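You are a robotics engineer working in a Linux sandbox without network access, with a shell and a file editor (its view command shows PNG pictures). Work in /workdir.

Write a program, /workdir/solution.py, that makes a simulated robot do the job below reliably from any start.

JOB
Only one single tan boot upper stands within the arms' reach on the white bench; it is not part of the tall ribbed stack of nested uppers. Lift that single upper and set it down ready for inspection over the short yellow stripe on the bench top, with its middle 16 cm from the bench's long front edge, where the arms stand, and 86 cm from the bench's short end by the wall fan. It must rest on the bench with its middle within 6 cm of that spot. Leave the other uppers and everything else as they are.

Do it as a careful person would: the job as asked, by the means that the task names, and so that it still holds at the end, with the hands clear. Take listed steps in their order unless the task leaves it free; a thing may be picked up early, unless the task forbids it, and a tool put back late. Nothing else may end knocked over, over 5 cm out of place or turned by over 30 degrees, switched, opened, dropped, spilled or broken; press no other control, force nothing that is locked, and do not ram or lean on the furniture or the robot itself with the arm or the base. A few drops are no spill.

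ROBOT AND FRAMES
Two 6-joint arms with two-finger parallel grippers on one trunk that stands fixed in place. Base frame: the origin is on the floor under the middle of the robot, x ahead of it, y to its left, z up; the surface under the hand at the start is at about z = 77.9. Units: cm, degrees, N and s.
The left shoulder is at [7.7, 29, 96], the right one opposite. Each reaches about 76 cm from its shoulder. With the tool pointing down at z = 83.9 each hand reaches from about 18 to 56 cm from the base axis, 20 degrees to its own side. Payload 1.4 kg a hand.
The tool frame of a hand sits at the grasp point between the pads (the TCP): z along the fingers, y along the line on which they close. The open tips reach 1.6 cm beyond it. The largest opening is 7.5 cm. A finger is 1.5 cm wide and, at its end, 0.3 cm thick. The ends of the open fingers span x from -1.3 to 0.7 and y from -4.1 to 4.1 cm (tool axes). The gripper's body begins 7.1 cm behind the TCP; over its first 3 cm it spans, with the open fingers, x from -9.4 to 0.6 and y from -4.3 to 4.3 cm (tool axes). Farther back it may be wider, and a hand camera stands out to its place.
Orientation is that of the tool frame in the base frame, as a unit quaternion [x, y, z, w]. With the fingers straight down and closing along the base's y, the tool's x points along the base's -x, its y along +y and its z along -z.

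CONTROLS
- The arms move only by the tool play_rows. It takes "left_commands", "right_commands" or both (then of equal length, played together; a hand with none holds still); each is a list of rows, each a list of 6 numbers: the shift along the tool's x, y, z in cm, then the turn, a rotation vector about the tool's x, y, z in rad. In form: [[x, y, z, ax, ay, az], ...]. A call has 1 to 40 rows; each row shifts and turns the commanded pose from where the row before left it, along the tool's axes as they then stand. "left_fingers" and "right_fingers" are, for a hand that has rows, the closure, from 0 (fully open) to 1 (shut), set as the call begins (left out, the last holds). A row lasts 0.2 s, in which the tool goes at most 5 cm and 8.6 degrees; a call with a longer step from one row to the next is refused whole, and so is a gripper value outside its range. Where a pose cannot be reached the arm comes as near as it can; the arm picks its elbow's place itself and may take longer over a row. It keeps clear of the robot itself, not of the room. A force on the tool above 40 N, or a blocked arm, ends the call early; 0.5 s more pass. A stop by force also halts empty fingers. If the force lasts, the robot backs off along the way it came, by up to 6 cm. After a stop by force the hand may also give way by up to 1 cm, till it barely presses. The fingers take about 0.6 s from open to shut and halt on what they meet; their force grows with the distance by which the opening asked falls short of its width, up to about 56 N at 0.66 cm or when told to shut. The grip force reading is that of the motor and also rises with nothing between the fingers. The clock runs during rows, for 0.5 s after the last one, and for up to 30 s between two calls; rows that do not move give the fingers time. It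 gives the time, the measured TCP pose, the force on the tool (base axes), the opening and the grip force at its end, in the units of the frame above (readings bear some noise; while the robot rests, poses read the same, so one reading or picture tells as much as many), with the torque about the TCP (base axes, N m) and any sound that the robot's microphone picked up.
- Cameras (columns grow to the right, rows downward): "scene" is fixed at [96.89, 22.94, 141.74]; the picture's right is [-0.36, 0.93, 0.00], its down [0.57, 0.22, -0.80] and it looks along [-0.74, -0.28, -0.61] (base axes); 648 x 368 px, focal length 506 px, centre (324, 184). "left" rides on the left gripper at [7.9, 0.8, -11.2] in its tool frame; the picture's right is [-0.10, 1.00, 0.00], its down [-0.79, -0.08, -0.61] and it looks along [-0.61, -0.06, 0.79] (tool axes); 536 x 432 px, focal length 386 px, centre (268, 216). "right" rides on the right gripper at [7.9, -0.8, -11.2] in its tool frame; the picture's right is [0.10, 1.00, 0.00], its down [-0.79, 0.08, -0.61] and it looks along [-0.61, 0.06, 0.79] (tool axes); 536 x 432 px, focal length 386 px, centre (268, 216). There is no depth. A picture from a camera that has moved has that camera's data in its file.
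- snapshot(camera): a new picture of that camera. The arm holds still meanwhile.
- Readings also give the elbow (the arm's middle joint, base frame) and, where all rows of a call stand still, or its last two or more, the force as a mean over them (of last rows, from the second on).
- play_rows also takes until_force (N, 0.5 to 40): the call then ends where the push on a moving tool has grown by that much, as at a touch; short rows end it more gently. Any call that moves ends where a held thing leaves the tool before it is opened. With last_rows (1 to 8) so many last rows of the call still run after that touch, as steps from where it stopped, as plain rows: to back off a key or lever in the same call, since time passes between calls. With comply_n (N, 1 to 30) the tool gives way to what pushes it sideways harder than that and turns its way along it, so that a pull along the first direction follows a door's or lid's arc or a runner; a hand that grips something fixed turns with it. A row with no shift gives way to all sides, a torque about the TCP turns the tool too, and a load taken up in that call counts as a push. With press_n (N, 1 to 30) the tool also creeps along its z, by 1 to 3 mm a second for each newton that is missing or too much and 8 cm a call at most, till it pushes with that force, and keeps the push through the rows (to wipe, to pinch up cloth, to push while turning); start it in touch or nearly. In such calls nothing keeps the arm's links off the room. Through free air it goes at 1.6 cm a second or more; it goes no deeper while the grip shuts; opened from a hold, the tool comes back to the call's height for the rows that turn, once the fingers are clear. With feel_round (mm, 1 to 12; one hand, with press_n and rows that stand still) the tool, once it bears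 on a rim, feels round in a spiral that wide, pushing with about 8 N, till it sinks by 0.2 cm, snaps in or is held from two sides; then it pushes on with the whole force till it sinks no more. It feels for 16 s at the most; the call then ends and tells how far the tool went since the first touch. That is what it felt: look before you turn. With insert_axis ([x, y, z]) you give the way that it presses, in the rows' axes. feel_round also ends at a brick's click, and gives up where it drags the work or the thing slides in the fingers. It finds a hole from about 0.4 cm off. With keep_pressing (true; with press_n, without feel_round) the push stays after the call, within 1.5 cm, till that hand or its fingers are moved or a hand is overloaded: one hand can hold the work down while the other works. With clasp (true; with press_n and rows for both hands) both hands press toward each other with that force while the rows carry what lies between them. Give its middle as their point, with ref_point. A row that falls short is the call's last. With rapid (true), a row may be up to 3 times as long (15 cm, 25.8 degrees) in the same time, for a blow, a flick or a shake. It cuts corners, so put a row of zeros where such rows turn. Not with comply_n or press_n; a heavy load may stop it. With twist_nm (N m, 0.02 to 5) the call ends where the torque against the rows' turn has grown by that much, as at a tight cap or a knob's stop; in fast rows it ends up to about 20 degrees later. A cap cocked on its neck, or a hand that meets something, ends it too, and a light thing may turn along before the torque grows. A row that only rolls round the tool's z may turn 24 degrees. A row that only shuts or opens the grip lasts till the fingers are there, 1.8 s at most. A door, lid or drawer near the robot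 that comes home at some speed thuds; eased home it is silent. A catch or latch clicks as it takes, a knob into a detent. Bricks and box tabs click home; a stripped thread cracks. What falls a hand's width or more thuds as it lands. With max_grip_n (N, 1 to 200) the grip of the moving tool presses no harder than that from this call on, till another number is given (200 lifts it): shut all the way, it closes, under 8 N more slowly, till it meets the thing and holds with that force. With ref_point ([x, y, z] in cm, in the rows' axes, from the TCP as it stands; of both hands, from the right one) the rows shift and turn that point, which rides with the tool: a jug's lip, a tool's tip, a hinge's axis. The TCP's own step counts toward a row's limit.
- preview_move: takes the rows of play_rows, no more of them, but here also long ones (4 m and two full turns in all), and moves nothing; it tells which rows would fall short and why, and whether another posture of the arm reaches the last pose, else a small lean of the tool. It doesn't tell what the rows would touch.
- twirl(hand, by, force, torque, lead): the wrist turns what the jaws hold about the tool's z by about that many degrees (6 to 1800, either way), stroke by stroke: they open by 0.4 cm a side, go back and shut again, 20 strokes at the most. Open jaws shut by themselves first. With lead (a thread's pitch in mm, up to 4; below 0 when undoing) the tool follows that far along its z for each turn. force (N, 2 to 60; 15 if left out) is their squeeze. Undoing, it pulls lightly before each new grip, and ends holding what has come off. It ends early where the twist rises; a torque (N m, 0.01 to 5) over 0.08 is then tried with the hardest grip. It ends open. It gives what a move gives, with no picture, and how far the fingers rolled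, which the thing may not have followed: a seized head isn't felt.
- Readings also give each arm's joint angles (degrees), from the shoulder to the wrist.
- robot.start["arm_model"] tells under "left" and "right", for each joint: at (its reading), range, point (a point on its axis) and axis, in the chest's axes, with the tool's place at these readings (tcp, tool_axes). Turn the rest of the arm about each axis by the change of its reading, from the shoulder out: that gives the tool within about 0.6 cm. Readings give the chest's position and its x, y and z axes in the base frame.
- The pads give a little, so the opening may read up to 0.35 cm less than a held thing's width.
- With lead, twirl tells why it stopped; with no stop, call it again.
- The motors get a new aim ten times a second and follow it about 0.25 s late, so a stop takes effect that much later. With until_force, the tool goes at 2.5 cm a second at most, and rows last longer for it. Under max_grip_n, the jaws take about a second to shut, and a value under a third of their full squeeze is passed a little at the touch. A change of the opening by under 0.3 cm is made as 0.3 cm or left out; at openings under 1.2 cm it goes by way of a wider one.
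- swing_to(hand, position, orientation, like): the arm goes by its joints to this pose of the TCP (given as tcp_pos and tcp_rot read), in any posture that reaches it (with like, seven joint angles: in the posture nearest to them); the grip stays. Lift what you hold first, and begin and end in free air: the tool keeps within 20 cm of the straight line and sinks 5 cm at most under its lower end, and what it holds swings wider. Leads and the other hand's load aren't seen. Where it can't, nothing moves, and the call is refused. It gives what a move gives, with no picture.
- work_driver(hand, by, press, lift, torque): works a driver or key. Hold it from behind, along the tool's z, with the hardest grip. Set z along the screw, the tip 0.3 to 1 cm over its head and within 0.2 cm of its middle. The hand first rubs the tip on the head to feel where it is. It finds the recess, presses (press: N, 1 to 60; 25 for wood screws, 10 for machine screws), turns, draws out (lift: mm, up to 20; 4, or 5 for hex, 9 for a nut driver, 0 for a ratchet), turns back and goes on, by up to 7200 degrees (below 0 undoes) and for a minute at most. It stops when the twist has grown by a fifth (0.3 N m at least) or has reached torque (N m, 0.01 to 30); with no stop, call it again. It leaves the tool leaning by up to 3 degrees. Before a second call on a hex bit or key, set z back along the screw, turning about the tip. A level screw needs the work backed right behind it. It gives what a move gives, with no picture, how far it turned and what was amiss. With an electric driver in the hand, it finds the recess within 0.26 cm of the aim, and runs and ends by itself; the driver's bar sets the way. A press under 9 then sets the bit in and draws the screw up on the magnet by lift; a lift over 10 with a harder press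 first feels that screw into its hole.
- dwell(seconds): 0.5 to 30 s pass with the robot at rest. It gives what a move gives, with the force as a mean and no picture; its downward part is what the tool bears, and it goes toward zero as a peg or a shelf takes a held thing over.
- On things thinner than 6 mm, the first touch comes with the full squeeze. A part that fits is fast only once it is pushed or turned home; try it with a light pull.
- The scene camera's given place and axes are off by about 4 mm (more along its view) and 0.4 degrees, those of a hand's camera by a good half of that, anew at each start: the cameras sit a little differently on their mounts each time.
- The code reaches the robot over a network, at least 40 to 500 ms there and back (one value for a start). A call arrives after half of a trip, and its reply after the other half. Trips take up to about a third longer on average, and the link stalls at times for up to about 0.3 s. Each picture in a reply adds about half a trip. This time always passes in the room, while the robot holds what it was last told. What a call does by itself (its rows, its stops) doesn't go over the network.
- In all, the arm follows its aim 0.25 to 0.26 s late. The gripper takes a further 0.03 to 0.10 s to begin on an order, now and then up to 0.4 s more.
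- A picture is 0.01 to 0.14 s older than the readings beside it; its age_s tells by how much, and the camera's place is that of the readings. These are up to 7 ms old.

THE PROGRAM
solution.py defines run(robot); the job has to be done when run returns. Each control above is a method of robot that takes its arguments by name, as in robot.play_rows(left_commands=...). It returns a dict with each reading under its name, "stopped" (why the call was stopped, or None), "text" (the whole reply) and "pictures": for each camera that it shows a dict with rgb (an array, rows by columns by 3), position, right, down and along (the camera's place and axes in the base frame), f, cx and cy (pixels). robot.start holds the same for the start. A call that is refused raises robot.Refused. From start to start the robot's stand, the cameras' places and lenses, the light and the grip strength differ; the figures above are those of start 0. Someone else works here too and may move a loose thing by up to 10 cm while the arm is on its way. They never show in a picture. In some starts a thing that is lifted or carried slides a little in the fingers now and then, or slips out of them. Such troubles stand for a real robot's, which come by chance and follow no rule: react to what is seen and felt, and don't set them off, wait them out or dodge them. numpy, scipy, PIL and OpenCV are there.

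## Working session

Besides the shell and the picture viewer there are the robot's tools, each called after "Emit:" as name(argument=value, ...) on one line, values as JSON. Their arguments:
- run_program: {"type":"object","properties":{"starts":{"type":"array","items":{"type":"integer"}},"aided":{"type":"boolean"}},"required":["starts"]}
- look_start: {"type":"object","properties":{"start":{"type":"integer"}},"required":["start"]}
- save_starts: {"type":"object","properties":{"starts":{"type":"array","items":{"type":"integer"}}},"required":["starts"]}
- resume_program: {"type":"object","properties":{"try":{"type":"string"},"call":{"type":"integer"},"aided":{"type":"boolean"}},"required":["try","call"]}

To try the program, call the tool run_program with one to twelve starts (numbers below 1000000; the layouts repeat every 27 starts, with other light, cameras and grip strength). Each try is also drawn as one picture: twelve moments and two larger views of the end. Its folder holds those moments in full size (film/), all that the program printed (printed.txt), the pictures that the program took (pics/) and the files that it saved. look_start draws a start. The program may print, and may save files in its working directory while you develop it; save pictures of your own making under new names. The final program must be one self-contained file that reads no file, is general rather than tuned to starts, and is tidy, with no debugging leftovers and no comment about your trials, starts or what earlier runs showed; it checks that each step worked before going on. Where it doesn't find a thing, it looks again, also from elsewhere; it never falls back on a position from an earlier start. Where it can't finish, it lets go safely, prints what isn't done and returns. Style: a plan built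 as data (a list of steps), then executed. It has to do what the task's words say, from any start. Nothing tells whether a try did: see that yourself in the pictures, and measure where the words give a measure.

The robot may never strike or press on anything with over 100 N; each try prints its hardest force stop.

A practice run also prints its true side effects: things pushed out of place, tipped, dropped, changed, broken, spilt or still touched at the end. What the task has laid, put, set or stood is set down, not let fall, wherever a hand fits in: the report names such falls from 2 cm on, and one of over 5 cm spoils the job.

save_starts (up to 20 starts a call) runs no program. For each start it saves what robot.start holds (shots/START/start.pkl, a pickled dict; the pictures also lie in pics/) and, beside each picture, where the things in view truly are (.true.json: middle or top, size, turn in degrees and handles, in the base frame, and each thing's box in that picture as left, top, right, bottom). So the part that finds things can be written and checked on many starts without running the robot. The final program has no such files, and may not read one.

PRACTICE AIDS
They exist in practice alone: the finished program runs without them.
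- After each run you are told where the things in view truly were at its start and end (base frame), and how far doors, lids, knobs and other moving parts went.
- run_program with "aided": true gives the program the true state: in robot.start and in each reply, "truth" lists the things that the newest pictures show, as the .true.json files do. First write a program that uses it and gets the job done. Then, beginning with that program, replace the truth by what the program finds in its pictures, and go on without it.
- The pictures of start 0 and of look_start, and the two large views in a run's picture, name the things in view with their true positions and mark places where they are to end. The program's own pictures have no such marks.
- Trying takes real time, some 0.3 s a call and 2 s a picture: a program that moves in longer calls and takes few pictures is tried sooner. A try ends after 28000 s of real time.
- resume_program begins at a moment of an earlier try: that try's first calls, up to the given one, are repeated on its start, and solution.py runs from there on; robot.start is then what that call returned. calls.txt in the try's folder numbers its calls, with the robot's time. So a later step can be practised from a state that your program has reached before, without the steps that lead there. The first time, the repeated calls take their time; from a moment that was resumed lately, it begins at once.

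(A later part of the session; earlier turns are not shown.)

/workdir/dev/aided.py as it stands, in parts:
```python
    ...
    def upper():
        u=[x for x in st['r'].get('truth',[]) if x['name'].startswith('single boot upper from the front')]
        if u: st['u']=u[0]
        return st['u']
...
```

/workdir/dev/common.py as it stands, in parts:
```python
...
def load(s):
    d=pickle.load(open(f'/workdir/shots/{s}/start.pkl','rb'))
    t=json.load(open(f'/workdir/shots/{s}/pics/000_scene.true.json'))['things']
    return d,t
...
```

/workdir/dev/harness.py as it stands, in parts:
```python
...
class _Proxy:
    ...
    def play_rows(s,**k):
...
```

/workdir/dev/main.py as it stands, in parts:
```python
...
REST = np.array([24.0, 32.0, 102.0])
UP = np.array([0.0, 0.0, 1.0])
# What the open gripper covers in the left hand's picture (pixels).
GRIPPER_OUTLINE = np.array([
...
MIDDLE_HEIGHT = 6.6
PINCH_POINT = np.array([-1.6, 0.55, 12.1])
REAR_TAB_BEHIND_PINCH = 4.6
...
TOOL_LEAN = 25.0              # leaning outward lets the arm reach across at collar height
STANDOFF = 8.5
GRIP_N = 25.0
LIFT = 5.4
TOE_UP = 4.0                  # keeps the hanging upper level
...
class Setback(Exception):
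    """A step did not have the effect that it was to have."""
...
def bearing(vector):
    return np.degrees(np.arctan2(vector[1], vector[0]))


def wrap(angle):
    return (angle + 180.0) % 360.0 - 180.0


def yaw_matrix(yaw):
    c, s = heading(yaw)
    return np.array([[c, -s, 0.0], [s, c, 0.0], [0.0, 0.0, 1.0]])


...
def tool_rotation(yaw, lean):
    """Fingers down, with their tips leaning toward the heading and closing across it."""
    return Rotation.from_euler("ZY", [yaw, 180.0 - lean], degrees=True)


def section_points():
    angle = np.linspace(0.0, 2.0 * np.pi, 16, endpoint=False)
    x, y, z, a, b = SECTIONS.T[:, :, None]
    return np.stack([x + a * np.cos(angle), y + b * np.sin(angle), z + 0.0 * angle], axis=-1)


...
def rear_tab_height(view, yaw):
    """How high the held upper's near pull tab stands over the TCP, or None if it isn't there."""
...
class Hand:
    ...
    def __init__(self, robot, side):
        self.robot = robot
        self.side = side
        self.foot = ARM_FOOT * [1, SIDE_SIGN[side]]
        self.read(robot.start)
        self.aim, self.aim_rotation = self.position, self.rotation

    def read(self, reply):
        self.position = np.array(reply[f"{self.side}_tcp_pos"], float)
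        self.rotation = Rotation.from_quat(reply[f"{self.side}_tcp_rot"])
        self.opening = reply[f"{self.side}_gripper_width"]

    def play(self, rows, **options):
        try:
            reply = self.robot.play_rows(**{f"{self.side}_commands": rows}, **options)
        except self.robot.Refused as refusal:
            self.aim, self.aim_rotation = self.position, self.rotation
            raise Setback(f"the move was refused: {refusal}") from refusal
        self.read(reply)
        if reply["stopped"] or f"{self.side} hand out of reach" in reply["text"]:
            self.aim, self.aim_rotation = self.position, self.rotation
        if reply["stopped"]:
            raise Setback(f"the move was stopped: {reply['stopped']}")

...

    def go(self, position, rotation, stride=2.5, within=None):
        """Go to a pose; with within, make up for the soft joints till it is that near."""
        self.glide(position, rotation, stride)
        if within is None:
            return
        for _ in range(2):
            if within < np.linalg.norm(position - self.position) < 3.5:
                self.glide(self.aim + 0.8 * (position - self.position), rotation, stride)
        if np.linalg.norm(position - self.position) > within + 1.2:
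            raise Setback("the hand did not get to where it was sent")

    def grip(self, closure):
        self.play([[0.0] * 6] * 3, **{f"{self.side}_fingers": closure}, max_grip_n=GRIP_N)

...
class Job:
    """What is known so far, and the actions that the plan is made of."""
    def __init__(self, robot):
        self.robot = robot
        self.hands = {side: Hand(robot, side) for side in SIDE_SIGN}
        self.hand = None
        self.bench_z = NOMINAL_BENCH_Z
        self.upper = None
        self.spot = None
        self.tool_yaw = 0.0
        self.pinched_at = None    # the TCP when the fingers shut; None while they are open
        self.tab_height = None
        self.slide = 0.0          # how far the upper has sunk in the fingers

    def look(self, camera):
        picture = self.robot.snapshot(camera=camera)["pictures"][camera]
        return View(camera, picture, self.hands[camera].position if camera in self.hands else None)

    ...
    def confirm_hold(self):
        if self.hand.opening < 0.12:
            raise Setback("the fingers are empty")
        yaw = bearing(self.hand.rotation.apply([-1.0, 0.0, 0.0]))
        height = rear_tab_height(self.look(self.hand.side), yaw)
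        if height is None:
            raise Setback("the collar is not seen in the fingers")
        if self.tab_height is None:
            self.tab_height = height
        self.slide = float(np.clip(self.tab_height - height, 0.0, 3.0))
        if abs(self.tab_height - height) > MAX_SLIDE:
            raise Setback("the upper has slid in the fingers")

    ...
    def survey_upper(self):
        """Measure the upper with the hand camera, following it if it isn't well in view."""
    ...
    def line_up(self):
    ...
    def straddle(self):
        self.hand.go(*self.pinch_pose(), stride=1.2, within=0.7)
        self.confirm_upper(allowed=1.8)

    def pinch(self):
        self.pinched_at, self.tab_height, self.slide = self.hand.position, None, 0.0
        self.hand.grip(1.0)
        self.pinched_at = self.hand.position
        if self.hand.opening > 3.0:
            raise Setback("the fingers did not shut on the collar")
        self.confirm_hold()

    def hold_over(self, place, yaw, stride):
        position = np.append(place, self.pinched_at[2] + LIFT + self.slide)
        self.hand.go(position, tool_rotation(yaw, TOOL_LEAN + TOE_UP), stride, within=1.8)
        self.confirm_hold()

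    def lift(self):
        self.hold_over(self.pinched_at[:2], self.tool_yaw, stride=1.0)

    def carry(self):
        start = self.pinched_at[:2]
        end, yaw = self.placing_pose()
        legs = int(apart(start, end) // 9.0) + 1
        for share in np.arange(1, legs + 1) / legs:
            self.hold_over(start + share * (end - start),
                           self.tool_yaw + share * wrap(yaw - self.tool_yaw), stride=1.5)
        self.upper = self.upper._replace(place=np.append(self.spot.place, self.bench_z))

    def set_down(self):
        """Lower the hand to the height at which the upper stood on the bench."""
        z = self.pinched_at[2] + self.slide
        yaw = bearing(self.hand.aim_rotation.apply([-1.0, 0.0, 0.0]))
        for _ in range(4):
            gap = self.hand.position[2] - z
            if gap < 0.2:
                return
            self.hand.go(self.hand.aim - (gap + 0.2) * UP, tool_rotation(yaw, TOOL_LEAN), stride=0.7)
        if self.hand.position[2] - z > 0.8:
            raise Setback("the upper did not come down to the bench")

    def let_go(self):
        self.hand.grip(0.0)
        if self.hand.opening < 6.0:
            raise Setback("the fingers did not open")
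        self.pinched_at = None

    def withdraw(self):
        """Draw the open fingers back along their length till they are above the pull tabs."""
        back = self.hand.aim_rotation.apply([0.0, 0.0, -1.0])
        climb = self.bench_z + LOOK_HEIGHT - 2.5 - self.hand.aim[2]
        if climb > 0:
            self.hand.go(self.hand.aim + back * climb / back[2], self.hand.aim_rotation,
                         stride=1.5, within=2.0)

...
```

Emit:
run_program(starts=[4,5,12,16,22,38], aided=true)

```text
start 4: the program ran to its end; ended at 51 s after 34 calls; force stops 0; side effects: none; picture: runs/007_start4/film.png
truly, at the start (base frame, cm): single boot upper from the front edge middle [38.8, 20.9, 83.7]; front bench area top [42.3, -7.6, 77.0], turned -85.0 degrees; leather offcut middle [43.5, -39.3, 77.1], turned -95.0 degrees; tie cord middle [63.9, -15.1, 76.4]
truly, at the end (base frame, cm): single boot upper from the front edge middle [40.5, -0.7, 83.7]; front bench area top [42.3, -7.6, 77.0], turned -85.0 degrees; leather offcut middle [38.5, -41.6, 77.1], turned -95.0 degrees; leather offcut middle [43.5, -39.3, 77.1], turned -95.0 degrees; mobile phone middle [44.3, 54.7, 77.5], turned -69.0 degrees; earbud case lid middle [55.2, 49.5, 78.8], turned to -0.0 degrees (shut 0.0, open 105.0); earbud case middle [55.2, 49.5, 77.7], turned -85.0 degrees
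truly, parts that move: earbud case lid turns from 0 (shut) to 105 (open) degrees: -0 at the start, -0 to -0 on the way, -0 at the end
Done: the upper stands 0.5 cm from the spot.
TRUE miss [-1.3  0.9  6.7]

start 5: the program ran to its end; ended at 50 s after 36 calls; force stops 0; side effects: none; picture: runs/007_start5/film.png
truly, at the start (base frame, cm): single boot upper from the front edge middle [42.6, 20.5, 85.6]; front bench area top [41.9, -8.2, 79.0], turned -94.0 degrees; leather offcut middle [38.4, -39.8, 79.1], turned -104.0 degrees; leather offcut middle [33.1, -41.3, 79.1], turned -104.0 degrees; tie cord middle [62.1, -18.8, 78.3]
truly, at the end (base frame, cm): single boot upper from the front edge middle [41.3, 0.2, 85.6]; front bench area top [41.9, -8.2, 79.0], turned -94.0 degrees; leather offcut middle [33.1, -41.3, 79.1], turned -104.0 degrees; leather offcut middle [38.4, -39.8, 79.1], turned -104.0 degrees; mobile phone middle [53.0, 53.1, 79.5], turned -78.0 degrees
truly, parts that move: earbud case lid turns from 0 (shut) to 105 (open) degrees: -0 at the start, -0 to -0 on the way, -0 at the end
Could not withdraw the fingers: the hand did not get to where it was sent.
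Done: the upper stands 0.3 cm from the spot.
TRUE miss [-1.   2.4  6.6]

start 12: the program ran to its end; ended at 41 s after 33 calls; force stops 0; side effects: none; picture: runs/007_start12/film.png
truly, at the start (base frame, cm): single boot upper from the front edge middle [40.2, 30.6, 84.4]; front bench area top [44.7, 2.3, 77.8], turned -83.0 degrees; leather offcut middle [42.0, -31.9, 77.9], turned -93.0 degrees; leather offcut middle [46.9, -29.4, 77.9], turned -93.0 degrees
truly, at the end (base frame, cm): single boot upper from the front edge middle [43.3, 8.7, 84.4]; leather offcut middle [42.0, -31.9, 77.9], turned -93.0 degrees; leather offcut middle [46.9, -29.4, 77.9], turned -93.0 degrees
truly, parts that move: earbud case lid turns from 0 (shut) to 105 (open) degrees: -0 at the start, -0 to -0 on the way, -0 at the end
Done: the upper stands 0.5 cm from the spot.
TRUE miss [-0.7  0.4  6.6]

start 16: the program ran to its end; ended at 42 s after 35 calls; force stops 0; side effects: none; picture: runs/007_start16/film.png
truly, at the start (base frame, cm): single boot upper from the front edge middle [42.3, 15.1, 85.5]; front bench area top [41.8, -13.6, 78.8], turned -93.0 degrees; leather offcut middle [38.6, -45.1, 78.9], turned -103.0 degrees; leather offcut middle [33.3, -46.7, 78.9], turned -103.0 degrees; tie cord middle [62.2, -24.0, 78.2]
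truly, at the end (base frame, cm): single boot upper from the front edge middle [39.3, -6.3, 85.5]; front bench area top [41.8, -13.6, 78.8], turned -93.0 degrees; leather offcut middle [33.3, -46.7, 78.9], turned -103.0 degrees; leather offcut middle [38.6, -45.1, 78.9], turned -103.0 degrees
truly, parts that move: earbud case lid turns from 0 (shut) to 105 (open) degrees: -0 at the start, -0 to -0 on the way, -0 at the end
Done: the upper stands 1.0 cm from the spot.
TRUE miss [-2.8  1.3  6.7]

start 22: the program ran to its end; ended at 41 s after 32 calls; force stops 0; side effects: none; picture: runs/007_start22/film.png
truly, at the start (base frame, cm): single boot upper from the front edge middle [35.3, 24.4, 84.1]; front bench area top [39.4, -4.0, 77.5], turned -84.0 degrees; leather offcut middle [41.3, -35.7, 77.6], turned -94.0 degrees; tie cord middle [61.1, -11.1, 76.8]
truly, at the end (base frame, cm): single boot upper from the front edge middle [37.7, 4.7, 84.1]; front bench area top [39.4, -4.0, 77.5], turned -84.0 degrees; leather offcut middle [36.3, -38.1, 77.6], turned -94.0 degrees; leather offcut middle [41.3, -35.7, 77.6], turned -94.0 degrees; mobile phone middle [40.0, 58.3, 78.0], turned -68.0 degrees; earbud case lid middle [51.0, 53.3, 79.3], turned to -0.0 degrees (shut 0.0, open 105.0); earbud case middle [51.0, 53.3, 78.1], turned -84.0 degrees; thick marker middle [56.5, 50.8, 78.2], turned 13.0 degrees
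truly, parts that move: earbud case lid turns from 0 (shut) to 105 (open) degrees: -0 at the start, -0 to -0 on the way, -0 at the end
Done: the upper stands 0.9 cm from the spot.
TRUE miss [-1.1  2.7  6.6]

start 38: the program ran to its end; ended at 47 s after 35 calls; force stops 0; side effects: none; picture: runs/007_start38/film.png
truly, at the start (base frame, cm): single boot upper from the front edge middle [41.6, 16.2, 85.5]; front bench area top [39.5, -12.4, 78.9], turned -96.0 degrees; leather offcut middle [34.5, -43.8, 79.0], turned -106.0 degrees; tie cord middle [59.2, -24.0, 78.2]
truly, at the end (base frame, cm): single boot upper from the front edge middle [40.0, -7.0, 85.5]; front bench area top [39.5, -12.4, 78.9], turned -96.0 degrees; leather offcut middle [29.2, -45.1, 79.0], turned -106.0 degrees; leather offcut middle [34.5, -43.8, 79.0], turned -106.0 degrees; mobile phone middle [53.6, 48.3, 79.4], turned -80.0 degrees; tie cord middle [59.2, -24.0, 78.2]
truly, parts that move: earbud case lid turns from 0 (shut) to 105 (open) degrees: -0 at the start, -0 to -0 on the way, -0 at the end
Done: the upper stands 1.5 cm from the spot.
TRUE miss [-0.1 -0.6  6.6]
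```

```bash
cd /workdir/runs; cat 007_start16/notes.txt; for t in lift carry set_down; do grep -h "^$t" 007_*/notes.txt | cut -d' ' -f1,7-; done
```

```text
choose_hand right 2.8 [31.5, -23.16, 100.41] 7.52 0.0 None mid [ 0.2 22.7  6.7] low [0.2 0.2 0.2 0.2] []
choose_hand right 4.4 [24.39, -32.03, 101.93] 7.52 0.1 None mid [ 0.2 22.7  6.7] low [0.2 0.2 0.2 0.2] []
survey_upper left 5.2 [25.37, 8.11, 100.4] 7.52 0.1 None mid [ 0.2 22.7  6.7] low [0.2 0.2 0.2 0.2] []
survey_upper left 6.8 [30.51, 19.38, 101.9] 7.52 0.0 None mid [ 0.2 22.7  6.7] low [0.2 0.2 0.2 0.2] []
line_up left 10.4 [37.33, 15.98, 98.36] 7.52 0.0 None mid [ 0.2 22.7  6.7] low [0.2 0.2 0.2 0.2] []
straddle left 12.8 [41.16, 15.56, 90.81] 7.52 0.1 None mid [ 0.2 22.7  6.7] low [0.2 0.2 0.2 0.2] []
pinch left 18.0 [41.4, 15.61, 90.67] 0.56 25.9 None mid [ 0.6 22.7  6.9] low [0.1 1.2 0.5 0.3] []
lift left 20.0 [40.84, 15.74, 94.83] 0.52 22.9 None mid [-0.2 22.6 10.6] low [2.9 4.9 4.  3.7] []
carry left 21.8 [40.11, 8.66, 95.99] 0.52 23.2 None mid [-0.8 15.4 11.7] low [4.4 6.1 4.9 5.1] []
carry left 23.6 [39.36, 1.45, 96.24] 0.52 23.0 None mid [-1.5  8.2 11.9] low [4.6 6.4 5.1 5.3] []
carry left 25.6 [38.69, -5.8, 96.22] 0.52 23.3 None mid [-2.2  0.8 11.8] low [4.6 6.2 4.9 5.3] []
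set_down left 28.0 [38.94, -6.22, 92.11] 0.52 23.1 None mid [-2.2  0.3  7.7] low [0.3 1.1 1.2 0.7] []
set_down left 29.0 [39.66, -6.48, 91.7] 0.48 22.7 None mid [-1.3  0.2  7.3] low [0.5 0.7 0.5 0.2] []
set_down left 30.0 [39.96, -6.69, 91.37] 0.48 23.3 None mid [-0.9  0.   7.1] low [0.4 0.5 0.5 0.1] []
set_down left 30.8 [39.97, -6.83, 91.28] 0.48 22.4 None mid [-0.8 -0.1  7.1] low [0.3 0.5 0.5 0.1] []
let_go left 32.4 [39.6, -6.36, 89.78] 7.52 0.1 None mid [-1.4  0.4  6.7] low [0.2 0.2 0.2 0.2] []
withdraw left 34.6 [34.02, -5.3, 98.72] 7.52 0.0 None mid [-2.8  1.3  6.7] low [0.2 0.2 0.2 0.2] []
check_place left 35.6 [31.45, -2.27, 100.76] 7.52 0.1 None mid [-2.8  1.3  6.7] low [0.2 0.2 0.2 0.2] []
check_place left 38.0 [30.6, 3.69, 101.8] 7.52 0.1 None mid [-2.8  1.3  6.7] low [0.2 0.2 0.2 0.2] []
stand_clear left 42.0 [24.17, 32.09, 101.96] 7.52 0.1 None mid [-2.8  1.3  6.7] low [0.2 0.2 0.2 0.2] []
lift 0.51 27.2 None mid [-4.  22.1 11.1] low [3.1 6.  4.3 5.1] []
lift 0.52 22.9 None mid [-0.2 22.6 10.6] low [2.9 4.9 4.  3.7] []
lift 0.54 23.1 None mid [-3.6 22.  11. ] low [3.3 5.6 4.2 4.6] []
lift 0.47 23.9 None mid [ 1.1 23.1 10.7] low [2.9 5.1 4.2 3.4] []
lift 0.52 28.0 None mid [-3.3 22.2 10.9] low [3.5 5.2 4.1 4.5] []
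lift 0.55 23.1 None mid [ 0.2 22.4 10.9] low [3.3 5.2 4.3 4.3] []
carry 0.51 27.3 None mid [-3.  15.3 12.2] low [4.4 7.2 5.3 6.1] []
carry 0.51 27.0 None mid [-2.   8.3 12.2] low [4.3 7.3 5.3 6. ] []
carry 0.51 26.3 None mid [-0.9  1.2 12.3] low [4.4 7.4 5.4 6. ] []
carry 0.52 23.2 None mid [-0.8 15.4 11.7] low [4.4 6.1 4.9 5.1] []
carry 0.52 23.0 None mid [-1.5  8.2 11.9] low [4.6 6.4 5.1 5.3] []
carry 0.52 23.3 None mid [-2.2  0.8 11.8] low [4.6 6.2 4.9 5.3] []
carry 0.54 23.1 None mid [-2.7 15.8 12. ] low [4.5 6.8 5.  5.6] []
carry 0.54 23.4 None mid [-1.9  9.5 12.2] low [4.8 7.1 5.2 5.7] []
carry 0.54 23.0 None mid [-1.   2.9 12.3] low [4.9 7.4 5.3 5.7] []
carry 0.47 23.8 None mid [ 0.9 15.1 11.8] low [4.3 6.2 5.  4.8] []
carry 0.47 24.2 None mid [ 0.7  7.1 11.9] low [4.4 6.3 5.2 5. ] []
carry 0.47 24.6 None mid [ 0.5 -0.8 12. ] low [4.5 6.3 5.2 5. ] []
carry 0.52 27.8 None mid [-2.7 15.3 12.2] low [5.1 6.6 5.1 5.9] []
carry 0.52 28.0 None mid [-2.1  8.2 12.3] low [5.3 6.8 5.2 5.9] []
carry 0.52 28.2 None mid [-1.5  1.1 12.3] low [5.2 6.9 5.2 5.9] []
carry 0.55 23.4 None mid [-0.2 15.9 12. ] low [4.5 6.4 5.2 5.4] []
carry 0.55 23.7 None mid [-0.9  9.5 11.9] low [4.4 6.5 5.1 5.2] []
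carry 0.55 23.4 None mid [-1.5  2.8 12. ] low [4.5 6.6 5.2 5.2] []
set_down 0.51 26.8 None mid [-0.8  0.7  7.8] low [0.1 1.6 1.4 0.9] []
set_down 0.51 26.3 None mid [-0.5  0.4  7.7] low [0.2 1.3 1.4 0.7] []
set_down 0.51 26.6 None mid [-0.2  0.2  7.5] low [0.3 1.  1.4 0.3] []
set_down 0.52 23.1 None mid [-2.2  0.3  7.7] low [0.3 1.1 1.2 0.7] []
set_down 0.48 22.7 None mid [-1.3  0.2  7.3] low [0.5 0.7 0.5 0.2] []
set_down 0.48 23.3 None mid [-0.9  0.   7.1] low [0.4 0.5 0.5 0.1] []
set_down 0.48 22.4 None mid [-0.8 -0.1  7.1] low [0.3 0.5 0.5 0.1] []
set_down 0.54 23.6 None mid [-1.1  2.5  7.8] low [0.1 2.4 1.3 0.8] []
set_down 0.54 22.3 None mid [-0.8  2.2  7.7] low [0.3 1.  1.3 0.6] []
set_down 0.54 22.5 None mid [-0.6  2.   7.5] low [0.3 1.7 1.2 0.2] []
set_down 0.47 24.0 None mid [ 0.3 -1.4  7.6] low [0.2 1.5 1.2 0.6] []
set_down 0.47 23.8 None mid [ 1.  -1.8  7.4] low [0.3 0.8 0.8 0.2] []
set_down 0.47 23.6 None mid [ 1.6 -2.   7.2] low [0.3 0.5 0.4 0.1] []
set_down 0.47 23.5 None mid [ 1.7 -2.1  7.1] low [0.3 0.4 0.4 0.1] []
set_down 0.52 27.9 None mid [-1.5  0.6  7.7] low [0.3 0.9 1.1 0.5] []
set_down 0.52 27.7 None mid [-1.3  0.4  7.6] low [0.4 0.7 1.  0.3] []
set_down 0.52 27.9 None mid [-1.   0.3  7.5] low [0.5 1.6 0.8 0.3] []
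set_down 0.52 27.4 None mid [-0.6  0.2  7.3] low [0.6 0.3 0.5 0.1] []
set_down 0.55 23.4 None mid [-1.5  2.3  7.7] low [0.3 1.1 1.3 0.7] []
set_down 0.55 23.7 None mid [-1.1  1.9  7.5] low [0.3 0.8 1.2 0.2] []
set_down 0.55 23.7 None mid [-0.5  1.6  7.3] low [0.4 3.3 0.8 0.1] []
set_down 0.55 23.7 None mid [-0.4  1.3  7.2] low [0.4 2.2 0.7 0.1] []
```

```bash
cd /workdir/runs; tail -n 11 007_start5/notes.txt; grep -h -E "^(straddle|let_go|withdraw)" 007_*/notes.txt | cut -c1-130
```

```text
carry left 30.5 [39.51, 0.14, 97.37] 0.55 23.4 None mid [-1.5  2.8 12. ] low [4.5 6.6 5.2 5.2] []
set_down left 33.2 [39.79, -0.21, 93.01] 0.55 23.4 None mid [-1.5  2.3  7.7] low [0.3 1.1 1.3 0.7] []
set_down left 34.3 [40.13, -0.5, 92.73] 0.55 23.7 None mid [-1.1  1.9  7.5] low [0.3 0.8 1.2 0.2] []
set_down left 35.4 [40.5, -0.76, 92.51] 0.55 23.7 None mid [-0.5  1.6  7.3] low [0.4 3.3 0.8 0.1] []
set_down left 36.3 [40.62, -0.95, 92.37] 0.55 23.7 None mid [-0.4  1.3  7.2] low [0.4 2.2 0.7 0.1] []
let_go left 38.5 [40.71, -0.97, 92.96] 7.5 0.1 None mid [-0.3  1.6  6.6] low [0.1 0.1 0.1 0.1] ["row 1 (row 1: the arm can't take that pose from this posture; short by 0.0 cm and 5.0 degrees)"]
withdraw left 40.4 [35.89, 0.44, 96.61] 7.5 0.1 None mid [-1.   2.4  6.6] low [0.1 0.1 0.1 0.1] []
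check_place left 41.6 [32.9, 3.37, 98.69] 7.5 0.1 None mid [-1.   2.4  6.6] low [0.1 0.1 0.1 0.1] []
check_place left 44.1 [30.01, 8.99, 99.77] 7.5 0.1 None mid [-1.   2.4  6.6] low [0.1 0.1 0.1 0.1] []
stand_clear left 48.3 [23.28, 32.85, 98.88] 7.5 0.0 None mid [-1.   2.4  6.6] low [0.1 0.1 0.1 0.1] []
stand_clear left 49.4 [23.56, 32.3, 101.28] 7.5 0.1 None mid [-1.   2.4  6.6] low [0.1 0.1 0.1 0.1] []
straddle left 12.6 [39.54, 30.99, 90.84] 7.49 0.0 None mid [-3.8 22.3  6.6] low [0.1 0.1 0.1 0.1] []
let_go left 32.4 [43.11, 8.58, 91.96] 7.49 0.0 None mid [-0.3  0.2  6.6] low [0.1 0.1 0.1 0.1] []
withdraw left 34.4 [38.31, 8.44, 98.89] 7.49 0.0 None mid [-0.7  0.4  6.6] low [0.1 0.1 0.1 0.1] []
straddle left 12.8 [41.16, 15.56, 90.81] 7.52 0.1 None mid [ 0.2 22.7  6.7] low [0.2 0.2 0.2 0.2] []
let_go left 32.4 [39.6, -6.36, 89.78] 7.52 0.1 None mid [-1.4  0.4  6.7] low [0.2 0.2 0.2 0.2] []
withdraw left 34.6 [34.02, -5.3, 98.72] 7.52 0.0 None mid [-2.8  1.3  6.7] low [0.2 0.2 0.2 0.2] []
straddle left 12.1 [34.44, 24.25, 90.52] 7.5 0.0 None mid [-3.5 22.3  6.6] low [0.1 0.1 0.1 0.1] []
let_go left 32.0 [36.66, 3.6, 90.35] 7.44 0.1 None mid [-1.   2.6  6.6] low [0.1 0.1 0.1 0.1] []
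withdraw left 34.0 [32.38, 3.31, 98.41] 7.44 0.1 None mid [-1.1  2.7  6.6] low [0.1 0.1 0.1 0.1] []
straddle left 13.8 [39.64, 17.42, 91.17] 7.5 0.1 None mid [ 1.5 22.6  6.6] low [0.1 0.1 0.1 0.1] []
let_go left 35.4 [39.43, -6.01, 90.21] 7.47 0.5 None mid [ 1.1 -1.3  6.6] low [0.1 0.1 0.1 0.1] []
withdraw left 37.9 [34.11, -5.24, 99.11] 7.44 0.0 None mid [-0.1 -0.6  6.6] low [0.1 0.1 0.1 0.1] []
straddle left 15.6 [37.91, 20.82, 89.22] 7.5 0.0 None mid [-3.  22.4  6.7] low [0.1 0.1 0.1 0.1] []
let_go left 39.8 [40.07, -1.45, 90.34] 7.5 0.0 None mid [-0.5  0.4  6.7] low [0.1 0.1 0.1 0.1] ["row 1 (row 1: the arm can't take 
withdraw left 41.8 [35.21, -1.03, 94.94] 7.5 0.1 None mid [-1.3  0.9  6.7] low [0.1 0.1 0.2 0.1] []
withdraw left 43.1 [35.85, -1.57, 98.44] 7.5 0.0 None mid [-1.3  0.9  6.7] low [0.1 0.1 0.2 0.1] []
straddle left 15.7 [41.59, 20.41, 91.76] 7.5 0.1 None mid [ 0.3 22.6  6.6] low [0.1 0.1 0.1 0.1] []
let_go left 38.5 [40.71, -0.97, 92.96] 7.5 0.1 None mid [-0.3  1.6  6.6] low [0.1 0.1 0.1 0.1] ["row 1 (row 1: the arm can't take 
withdraw left 40.4 [35.89, 0.44, 96.61] 7.5 0.1 None mid [-1.   2.4  6.6] low [0.1 0.1 0.1 0.1] []
```

```bash
cd /workdir && python3 - <<'E'
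s=open('dev/main.py').read()
def rep(a,b):
    global s
    assert s.count(a)==1,(s.count(a),a)
    s=s.replace(a,b)
rep("[-1.6, 0.55, 12.1]","[-1.6, 0.55, 12.5]")
rep("LIFT = 5.4","LIFT = 4.3")
rep("STANDOFF = 8.5","STANDOFF = 8.2")
rep("UP = np.array([0.0, 0.0, 1.0])\n","MAX_LAG = 2.2                 # in free air the hand rests nearer than this to its command\n")
a=s.index("    def play(self, rows");b=s.index("    def go(self")
s=s[:a]+'''    def reset_aim(self):
        self.aim, self.aim_rotation = self.position, self.rotation

    def play(self, rows, **options):
        try:
            reply = self.robot.play_rows(**{f"{self.side}_commands": rows}, **options)
        except self.robot.Refused as refusal:
            raise Setback(f"the move was refused: {refusal}") from refusal
        self.read(reply)
        if reply["stopped"]:
            self.reset_aim()
            raise Setback(f"the move was stopped: {reply['stopped']}")
        return reply

    def glide(self, position, rotation, stride, free_air=True):
        """Command a straight, even move with at most stride cm in a row."""
        start, shift = self.aim_rotation, position - self.aim
        turn = (start.inv() * rotation).as_rotvec()
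        needed = max(np.linalg.norm(shift) / stride, np.degrees(np.linalg.norm(turn)) / 5.0)
        count = int(np.clip(np.ceil(needed), 1, 40))
        rows = []
        for i in range(count):
            axes = start * Rotation.from_rotvec(turn * i / count)
            rows.append((np.append(axes.inv().apply(shift), turn) / count).tolist())
        fell_short = f"{self.side} hand out of reach" in self.play(rows)["text"]
        self.aim, self.aim_rotation = position, rotation
        if free_air and (fell_short or np.linalg.norm(position - self.position) > MAX_LAG):
            self.reset_aim()

'''+s[b:]
rep("""        self.read(robot.start)
        self.aim, self.aim_rotation = self.position, self.rotation
""","""        self.read(robot.start)
        self.reset_aim()
""")
rep("""        self.pinched_at = None    # the TCP when the fingers shut; None while they are open
""","""        self.pinched_at = None    # the hand's aim when the fingers shut; None while they are open
        self.standing_z = None    # the TCP's height as read then
""")
rep("""        self.pinched_at, self.tab_height, self.slide = self.hand.position, None, 0.0
        self.hand.grip(1.0)
        self.pinched_at = self.hand.position
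""","""        self.pinched_at, self.standing_z = self.hand.aim, self.hand.position[2]
        self.tab_height, self.slide = None, 0.0
        self.hand.grip(1.0)
""")
a=s.index("        z = self.pinched_at[2] + self.slide");b=s.index("    def let_go")
s=s[:a]+'''        rotation = tool_rotation(tool_yaw_of(self.hand.aim_rotation), TOOL_LEAN + TOE_UP / 2)
        z = self.pinched_at[2] + self.slide - 0.2
        for _ in range(4):
            self.hand.glide(np.append(self.hand.aim[:2], z), rotation, stride=0.7, free_air=False)
            if self.hand.position[2] < self.standing_z + self.slide + 1.3:
                return
            z -= 0.7
        raise Setback("the upper did not come down to the bench")

'''+s[b:]
rep("""        yaw = bearing(self.hand.rotation.apply([-1.0, 0.0, 0.0]))
        height = rear_tab_height(self.look(self.hand.side), yaw)
""","""        height = rear_tab_height(self.look(self.hand.side), tool_yaw_of(self.hand.rotation))
""")
rep("def section_points():","""def tool_yaw_of(rotation):
    return bearing(rotation.apply([-1.0, 0.0, 0.0]))


def section_points():""")
open('dev/main.py','w').write(s)
E
cat dev/main.py dev/harness.py > solution.py
```

```text
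(no output)
```

Emit:
run_program(starts=[4,5,16,38], aided=true)

```text
start 4: the program ran to its end; ended at 47 s after 31 calls; force stops 0; side effects: none; picture: runs/008_start4/film.png
truly, at the start (base frame, cm): single boot upper from the front edge middle [38.8, 20.9, 83.7]; front bench area top [42.3, -7.6, 77.0], turned -85.0 degrees; leather offcut middle [43.5, -39.3, 77.1], turned -95.0 degrees; tie cord middle [63.9, -15.1, 76.4]
truly, at the end (base frame, cm): single boot upper from the front edge middle [40.7, -0.8, 83.7]; front bench area top [42.3, -7.6, 77.0], turned -85.0 degrees; leather offcut middle [38.5, -41.6, 77.1], turned -95.0 degrees; leather offcut middle [43.5, -39.3, 77.1], turned -95.0 degrees; mobile phone middle [44.3, 54.7, 77.5], turned -69.0 degrees; earbud case lid middle [55.2, 49.5, 78.8], turned to -0.0 degrees (shut 0.0, open 105.0); earbud case middle [55.2, 49.5, 77.7], turned -85.0 degrees
truly, parts that move: earbud case lid turns from 0 (shut) to 105 (open) degrees: -0 at the start, -0 to -0 on the way, -0 at the end
Done: the upper stands 0.5 cm from the spot.
TRUE miss [-1.1  0.8  6.7]

start 5: the program ran to its end; ended at 45 s after 32 calls; force stops 0; side effects: none; picture: runs/008_start5/film.png
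truly, at the start (base frame, cm): single boot upper from the front edge middle [42.6, 20.5, 85.6]; front bench area top [41.9, -8.2, 79.0], turned -94.0 degrees; leather offcut middle [38.4, -39.8, 79.1], turned -104.0 degrees; leather offcut middle [33.1, -41.3, 79.1], turned -104.0 degrees; tie cord middle [62.1, -18.8, 78.3]
truly, at the end (base frame, cm): single boot upper from the front edge middle [41.1, 0.1, 85.6]; front bench area top [41.9, -8.2, 79.0], turned -94.0 degrees; leather offcut middle [33.1, -41.3, 79.1], turned -104.0 degrees; leather offcut middle [38.4, -39.8, 79.1], turned -104.0 degrees; mobile phone middle [53.0, 53.1, 79.5], turned -78.0 degrees
truly, parts that move: earbud case lid turns from 0 (shut) to 105 (open) degrees: -0 at the start, -0 to -0 on the way, -0 at the end
Done: the upper stands 0.5 cm from the spot.
TRUE miss [-1.2  2.3  6.6]

start 16: the program ran to its end; ended at 38 s after 32 calls; force stops 0; side effects: none; picture: runs/008_start16/film.png
truly, at the start (base frame, cm): single boot upper from the front edge middle [42.3, 15.1, 85.5]; front bench area top [41.8, -13.6, 78.8], turned -93.0 degrees; leather offcut middle [38.6, -45.1, 78.9], turned -103.0 degrees; leather offcut middle [33.3, -46.7, 78.9], turned -103.0 degrees; tie cord middle [62.2, -24.0, 78.2]
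truly, at the end (base frame, cm): single boot upper from the front edge middle [39.9, -6.8, 85.5]; front bench area top [41.8, -13.6, 78.8], turned -93.0 degrees; leather offcut middle [33.3, -46.7, 78.9], turned -103.0 degrees; leather offcut middle [38.6, -45.1, 78.9], turned -103.0 degrees
truly, parts that move: earbud case lid turns from 0 (shut) to 105 (open) degrees: -0 at the start, -0 to -0 on the way, -0 at the end
Done: the upper stands 0.3 cm from the spot.
TRUE miss [-2.2  0.8  6.7]

start 38: the program ran to its end; ended at 43 s after 32 calls; force stops 0; side effects: none; picture: runs/008_start38/film.png
truly, at the start (base frame, cm): single boot upper from the front edge middle [41.6, 16.2, 85.5]; front bench area top [39.5, -12.4, 78.9], turned -96.0 degrees; leather offcut middle [34.5, -43.8, 79.0], turned -106.0 degrees; tie cord middle [59.2, -24.0, 78.2]
truly, at the end (base frame, cm): single boot upper from the front edge middle [41.1, -7.5, 85.5]; front bench area top [39.5, -12.4, 78.9], turned -96.0 degrees; leather offcut middle [29.2, -45.1, 79.0], turned -106.0 degrees; leather offcut middle [34.5, -43.8, 79.0], turned -106.0 degrees; mobile phone middle [53.6, 48.3, 79.4], turned -80.0 degrees; tie cord middle [59.2, -24.0, 78.2]
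truly, parts that move: earbud case lid turns from 0 (shut) to 105 (open) degrees: -0 at the start, -0 to -0 on the way, -0 at the end
Done: the upper stands 1.5 cm from the spot.
TRUE miss [ 1.  -1.1  6.6]
```

```bash
cd /workdir/runs; grep -h -E "^(straddle|lift|carry|set_down|let_go|withdraw)" 008_*/notes.txt | cut -d' ' -f1,4- | cut -c1-150
```

```text
straddle [41.23, 15.55, 91.15] 7.52 0.1 None mid [ 0.2 22.7  6.7] low [0.2 0.2 0.2 0.2] []
lift [40.57, 15.89, 93.77] 0.48 22.6 None mid [-0.5 22.9  9.3] low [1.6 3.8 2.6 2.6] []
carry [39.89, 8.61, 94.82] 0.48 22.7 None mid [-1.  15.5 10.4] low [3.  4.9 3.4 4. ] []
carry [39.28, 1.44, 95.12] 0.48 22.3 None mid [-1.6  8.2 10.5] low [3.2 5.1 3.6 4.1] []
carry [38.55, -5.8, 95.11] 0.48 21.4 None mid [-2.4  0.9 10.4] low [3.1 5.  3.5 4. ] []
set_down [39.07, -6.35, 92.15] 0.52 22.7 None mid [-1.9  0.2  7.5] low [0.6 0.6 0.8 0.8] []
let_go [38.93, -6.18, 91.45] 7.52 0.0 None mid [-1.9  0.4  6.7] low [0.2 0.2 0.2 0.2] []
withdraw [34.58, -5.55, 98.61] 7.52 0.2 None mid [-2.2  0.8  6.7] low [0.2 0.2 0.2 0.2] []
straddle [39.72, 17.41, 91.56] 7.5 0.0 None mid [ 1.5 22.6  6.6] low [0.1 0.1 0.1 0.1] []
lift [39.06, 17.74, 94.23] 0.62 21.1 None mid [ 1.  23.6  9.4] low [1.8 3.1 3.  2.1] []
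carry [38.98, 10.01, 95.11] 0.62 21.1 None mid [ 1.  15.5 10.4] low [3.1 3.9 3.8 3.3] []
carry [38.75, 2.29, 95.26] 0.62 21.3 None mid [ 0.8  7.5 10.5] low [3.2 4.9 3.8 3.6] []
carry [38.74, -5.55, 95.31] 0.62 21.6 None mid [ 0.7 -0.6 10.5] low [3.2 4.9 3.9 3.6] []
set_down [39.12, -6.05, 92.21] 0.62 21.1 None mid [ 0.9 -1.3  7.5] low [0.6 0.8 0.9 0.4] []
let_go [39.0, -5.89, 91.89] 7.5 0.1 None mid [ 1.  -1.1  6.6] low [0.1 0.1 0.1 0.1] []
withdraw [34.52, -5.17, 99.24] 7.5 0.1 None mid [ 1.  -1.1  6.6] low [0.1 0.1 0.1 0.1] []
straddle [37.91, 20.87, 89.62] 7.5 0.0 None mid [-3.  22.5  6.7] low [0.1 0.1 0.1 0.1] []
lift [37.38, 21.08, 92.52] 0.53 25.0 None mid [-3.5 22.4  9.5] low [1.9 4.  2.7 2.9] []
carry [38.04, 13.73, 93.71] 0.53 25.0 None mid [-2.7 15.4 10.7] low [3.4 5.4 3.8 4.3] []
carry [38.61, 6.39, 93.84] 0.53 24.5 None mid [-2.1  8.2 10.8] low [3.5 5.5 3.8 4.3] []
carry [39.19, -0.88, 93.9] 0.53 24.7 None mid [-1.3  1.2 10.8] low [3.6 5.6 3.8 4.3] []
set_down [39.62, -1.37, 90.64] 0.52 24.8 None mid [-1.   0.5  7.6] low [0.6 2.1 0.8 0.9] []
let_go [39.56, -1.37, 90.72] 7.5 0.0 None mid [-1.   0.7  6.7] low [0.1 0.1 0.1 0.1] []
withdraw [35.31, -1.38, 97.16] 7.5 0.1 None mid [-1.1  0.8  6.7] low [0.1 0.1 0.2 0.1] []
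straddle [41.7, 20.45, 92.1] 7.5 0.1 None mid [ 0.3 22.7  6.6] low [0.1 0.1 0.1 0.1] []
lift [41.31, 20.74, 94.92] 0.57 21.3 None mid [-0.1 22.6  9.4] low [1.6 4.1 2.6 3.4] []
carry [40.82, 13.89, 96.05] 0.57 21.5 None mid [-0.5 16.1 10.5] low [2.6 5.3 3.6 4.6] []
carry [40.18, 6.99, 96.2] 0.57 21.8 None mid [-1.   9.5 10.6] low [3.  5.5 3.6 4.6] []
carry [39.49, 0.08, 96.2] 0.57 21.2 None mid [-1.5  2.8 10.5] low [2.9 5.5 3.6 4.4] []
set_down [39.93, -0.33, 93.24] 0.57 21.5 None mid [-1.2  2.3  7.7] low [0.5 2.1 1.  1. ] []
let_go [39.85, -0.23, 93.37] 7.5 0.0 None mid [-1.2  2.3  6.6] low [0.1 0.1 0.1 0.1] []
withdraw [35.81, 0.16, 99.44] 7.5 0.1 None mid [-1.2  2.3  6.6] low [0.1 0.1 0.1 0.1] []
```

```bash
cd /workdir && python3 - <<'E'
s=open('dev/main.py').read()
def rep(a,b):
    global s
    assert s.count(a)==1,(s.count(a),a)
    s=s.replace(a,b)
rep("LIFT = 4.3","LIFT = 4.6")
rep("MAX_LAG = 2.2 ","TRAIL = 0.7                   # joint friction leaves a rise or descent about this short\nMAX_LAG = 2.2 ")
rep("self.slide - 0.2","self.slide - TRAIL")
rep("z -= 0.7","z -= TRAIL")
rep("""    def hold_over(self, place, yaw, stride):
        position = np.append(place, self.pinched_at[2] + LIFT + self.slide)""","""    def hold_over(self, place, yaw, height, stride):
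        position = np.append(place, self.pinched_at[2] + height + self.slide)""")
rep("self.tool_yaw, stride=1.0)","self.tool_yaw, LIFT + TRAIL, stride=1.0)")
rep("wrap(yaw - self.tool_yaw), stride=1.5)","wrap(yaw - self.tool_yaw), LIFT, stride=1.5)")
open('dev/main.py','w').write(s)
E
cat > dev/faults.py <<'E'

_jobs=[]
_init=Job.__init__
def _spy(self,robot): _init(self,robot); _jobs.append(self)
Job.__init__=_spy
def _shove(p,shift,turn):
    """moves the upper behind the program's back and puts the arm back"""
    main=_jobs[0];h0=main.hands['left']
    j=Job(p.r);j.hand=h=j.hands['left'];h.position,h.rotation,h.aim,h.aim_rotation=h0.position,h0.rotation,h0.aim,h0.aim_rotation
    j.upper=main.upper;j.bench_z=main.bench_z
    j.withdraw();j.survey_upper();j.line_up();j.straddle();j.pinch();j.lift()
    yaw=j.tool_yaw+turn
    j.hold_over(j.upper.place[:2]+shift+(yaw_matrix(yaw)@PINCH_POINT)[:2],yaw,LIFT,1.5);j.set_down();j.let_go();j.withdraw()
    back=h0.aim_rotation.apply([0,0,-1.]);k=max(0,(j.bench_z+21.5-h0.aim[2])/back[2])
    h.go(h0.aim+back*k,h0.aim_rotation)
    if k>0:h.go(h0.aim,h0.aim_rotation,1.2)
def _prepare(p):
    key=round(p.start['left_tcp_pos'][0]*100+p.start['right_tcp_pos'][1]*100)
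    mode=MODES[min(MODES,key=lambda k:abs(k-key))];print('MODE',mode);n=[0]
    if mode[0]=='blind':
        real=p.snapshot
        def snap(**k):
            r=real(**k)
            if k['camera']=='scene' or n[0]<mode[1]:
                n[0]+=k['camera']!='scene'
                pic=r['pictures'][k['camera']];pic['rgb']=np.full_like(pic['rgb'],40)
            return r
        p.snapshot=snap;return
    def hook(w,k):
        if w!=mode[1]: return
        n[0]+=1
        if n[0]!=mode[2]: return
        if mode[0]=='move': _shove(p,np.array(mode[3],float),mode[4]);return
        rows=k['left_commands']
        if mode[0]=='slip':
            m=max(1,len(rows)//2)
            p.r.play_rows(left_commands=rows[:m]);p.r.play_rows(left_commands=rows[m:] or [[0]*6],left_fingers=0.2)
            return p.r.play_rows(left_commands=[[0]*6]*3,left_fingers=1)
        if mode[0]=='slide':
            p.r.play_rows(left_commands=[[0]*6]*2,left_fingers=0.2)
            d=_jobs[0].hand.aim_rotation.inv().apply([0,0,mode[3]]).tolist()
            p.r.play_rows(left_commands=[d+[0,0,0]]);p.r.play_rows(left_commands=[[0]*6]*3,left_fingers=1)
            rows=[[a-b/len(rows) for a,b in zip(x,d+[0,0,0])] for x in rows]
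            return p.r.play_rows(left_commands=rows)
    p.hook=hook
E
cat > dev/mk.py <<'E'
import pickle,sys
modes=eval(sys.argv[1]);M={}
for s,m in modes.items():
    d=pickle.load(open(f'/workdir/shots/{s}/start.pkl','rb'));k=round(d['left_tcp_pos'][0]*100+d['right_tcp_pos'][1]*100)
    assert all(abs(k-x)>4 for x in M),s
    M[k]=m
open('/workdir/solution.py','w').write(''.join(open('/workdir/dev/'+f).read() for f in('main.py','harness.py','faults.py'))+f'MODES={M}\n')
E
python3 dev/mk.py "{0:('slip','carry',2),1:('slip','carry',3),2:('slide','lift',1,2.2),3:('slide','lift',1,3.2),6:('move','line_up',1,(5,8.5),30),7:('move','straddle',1,(0,-3),0),9:('move','line_up',1,(10,0),-25),10:('blind',3),11:('move','straddle',1,(4,-9),20),12:('move','survey_upper',2,(-5,3),-40)}"
```

```text
(no output)
```

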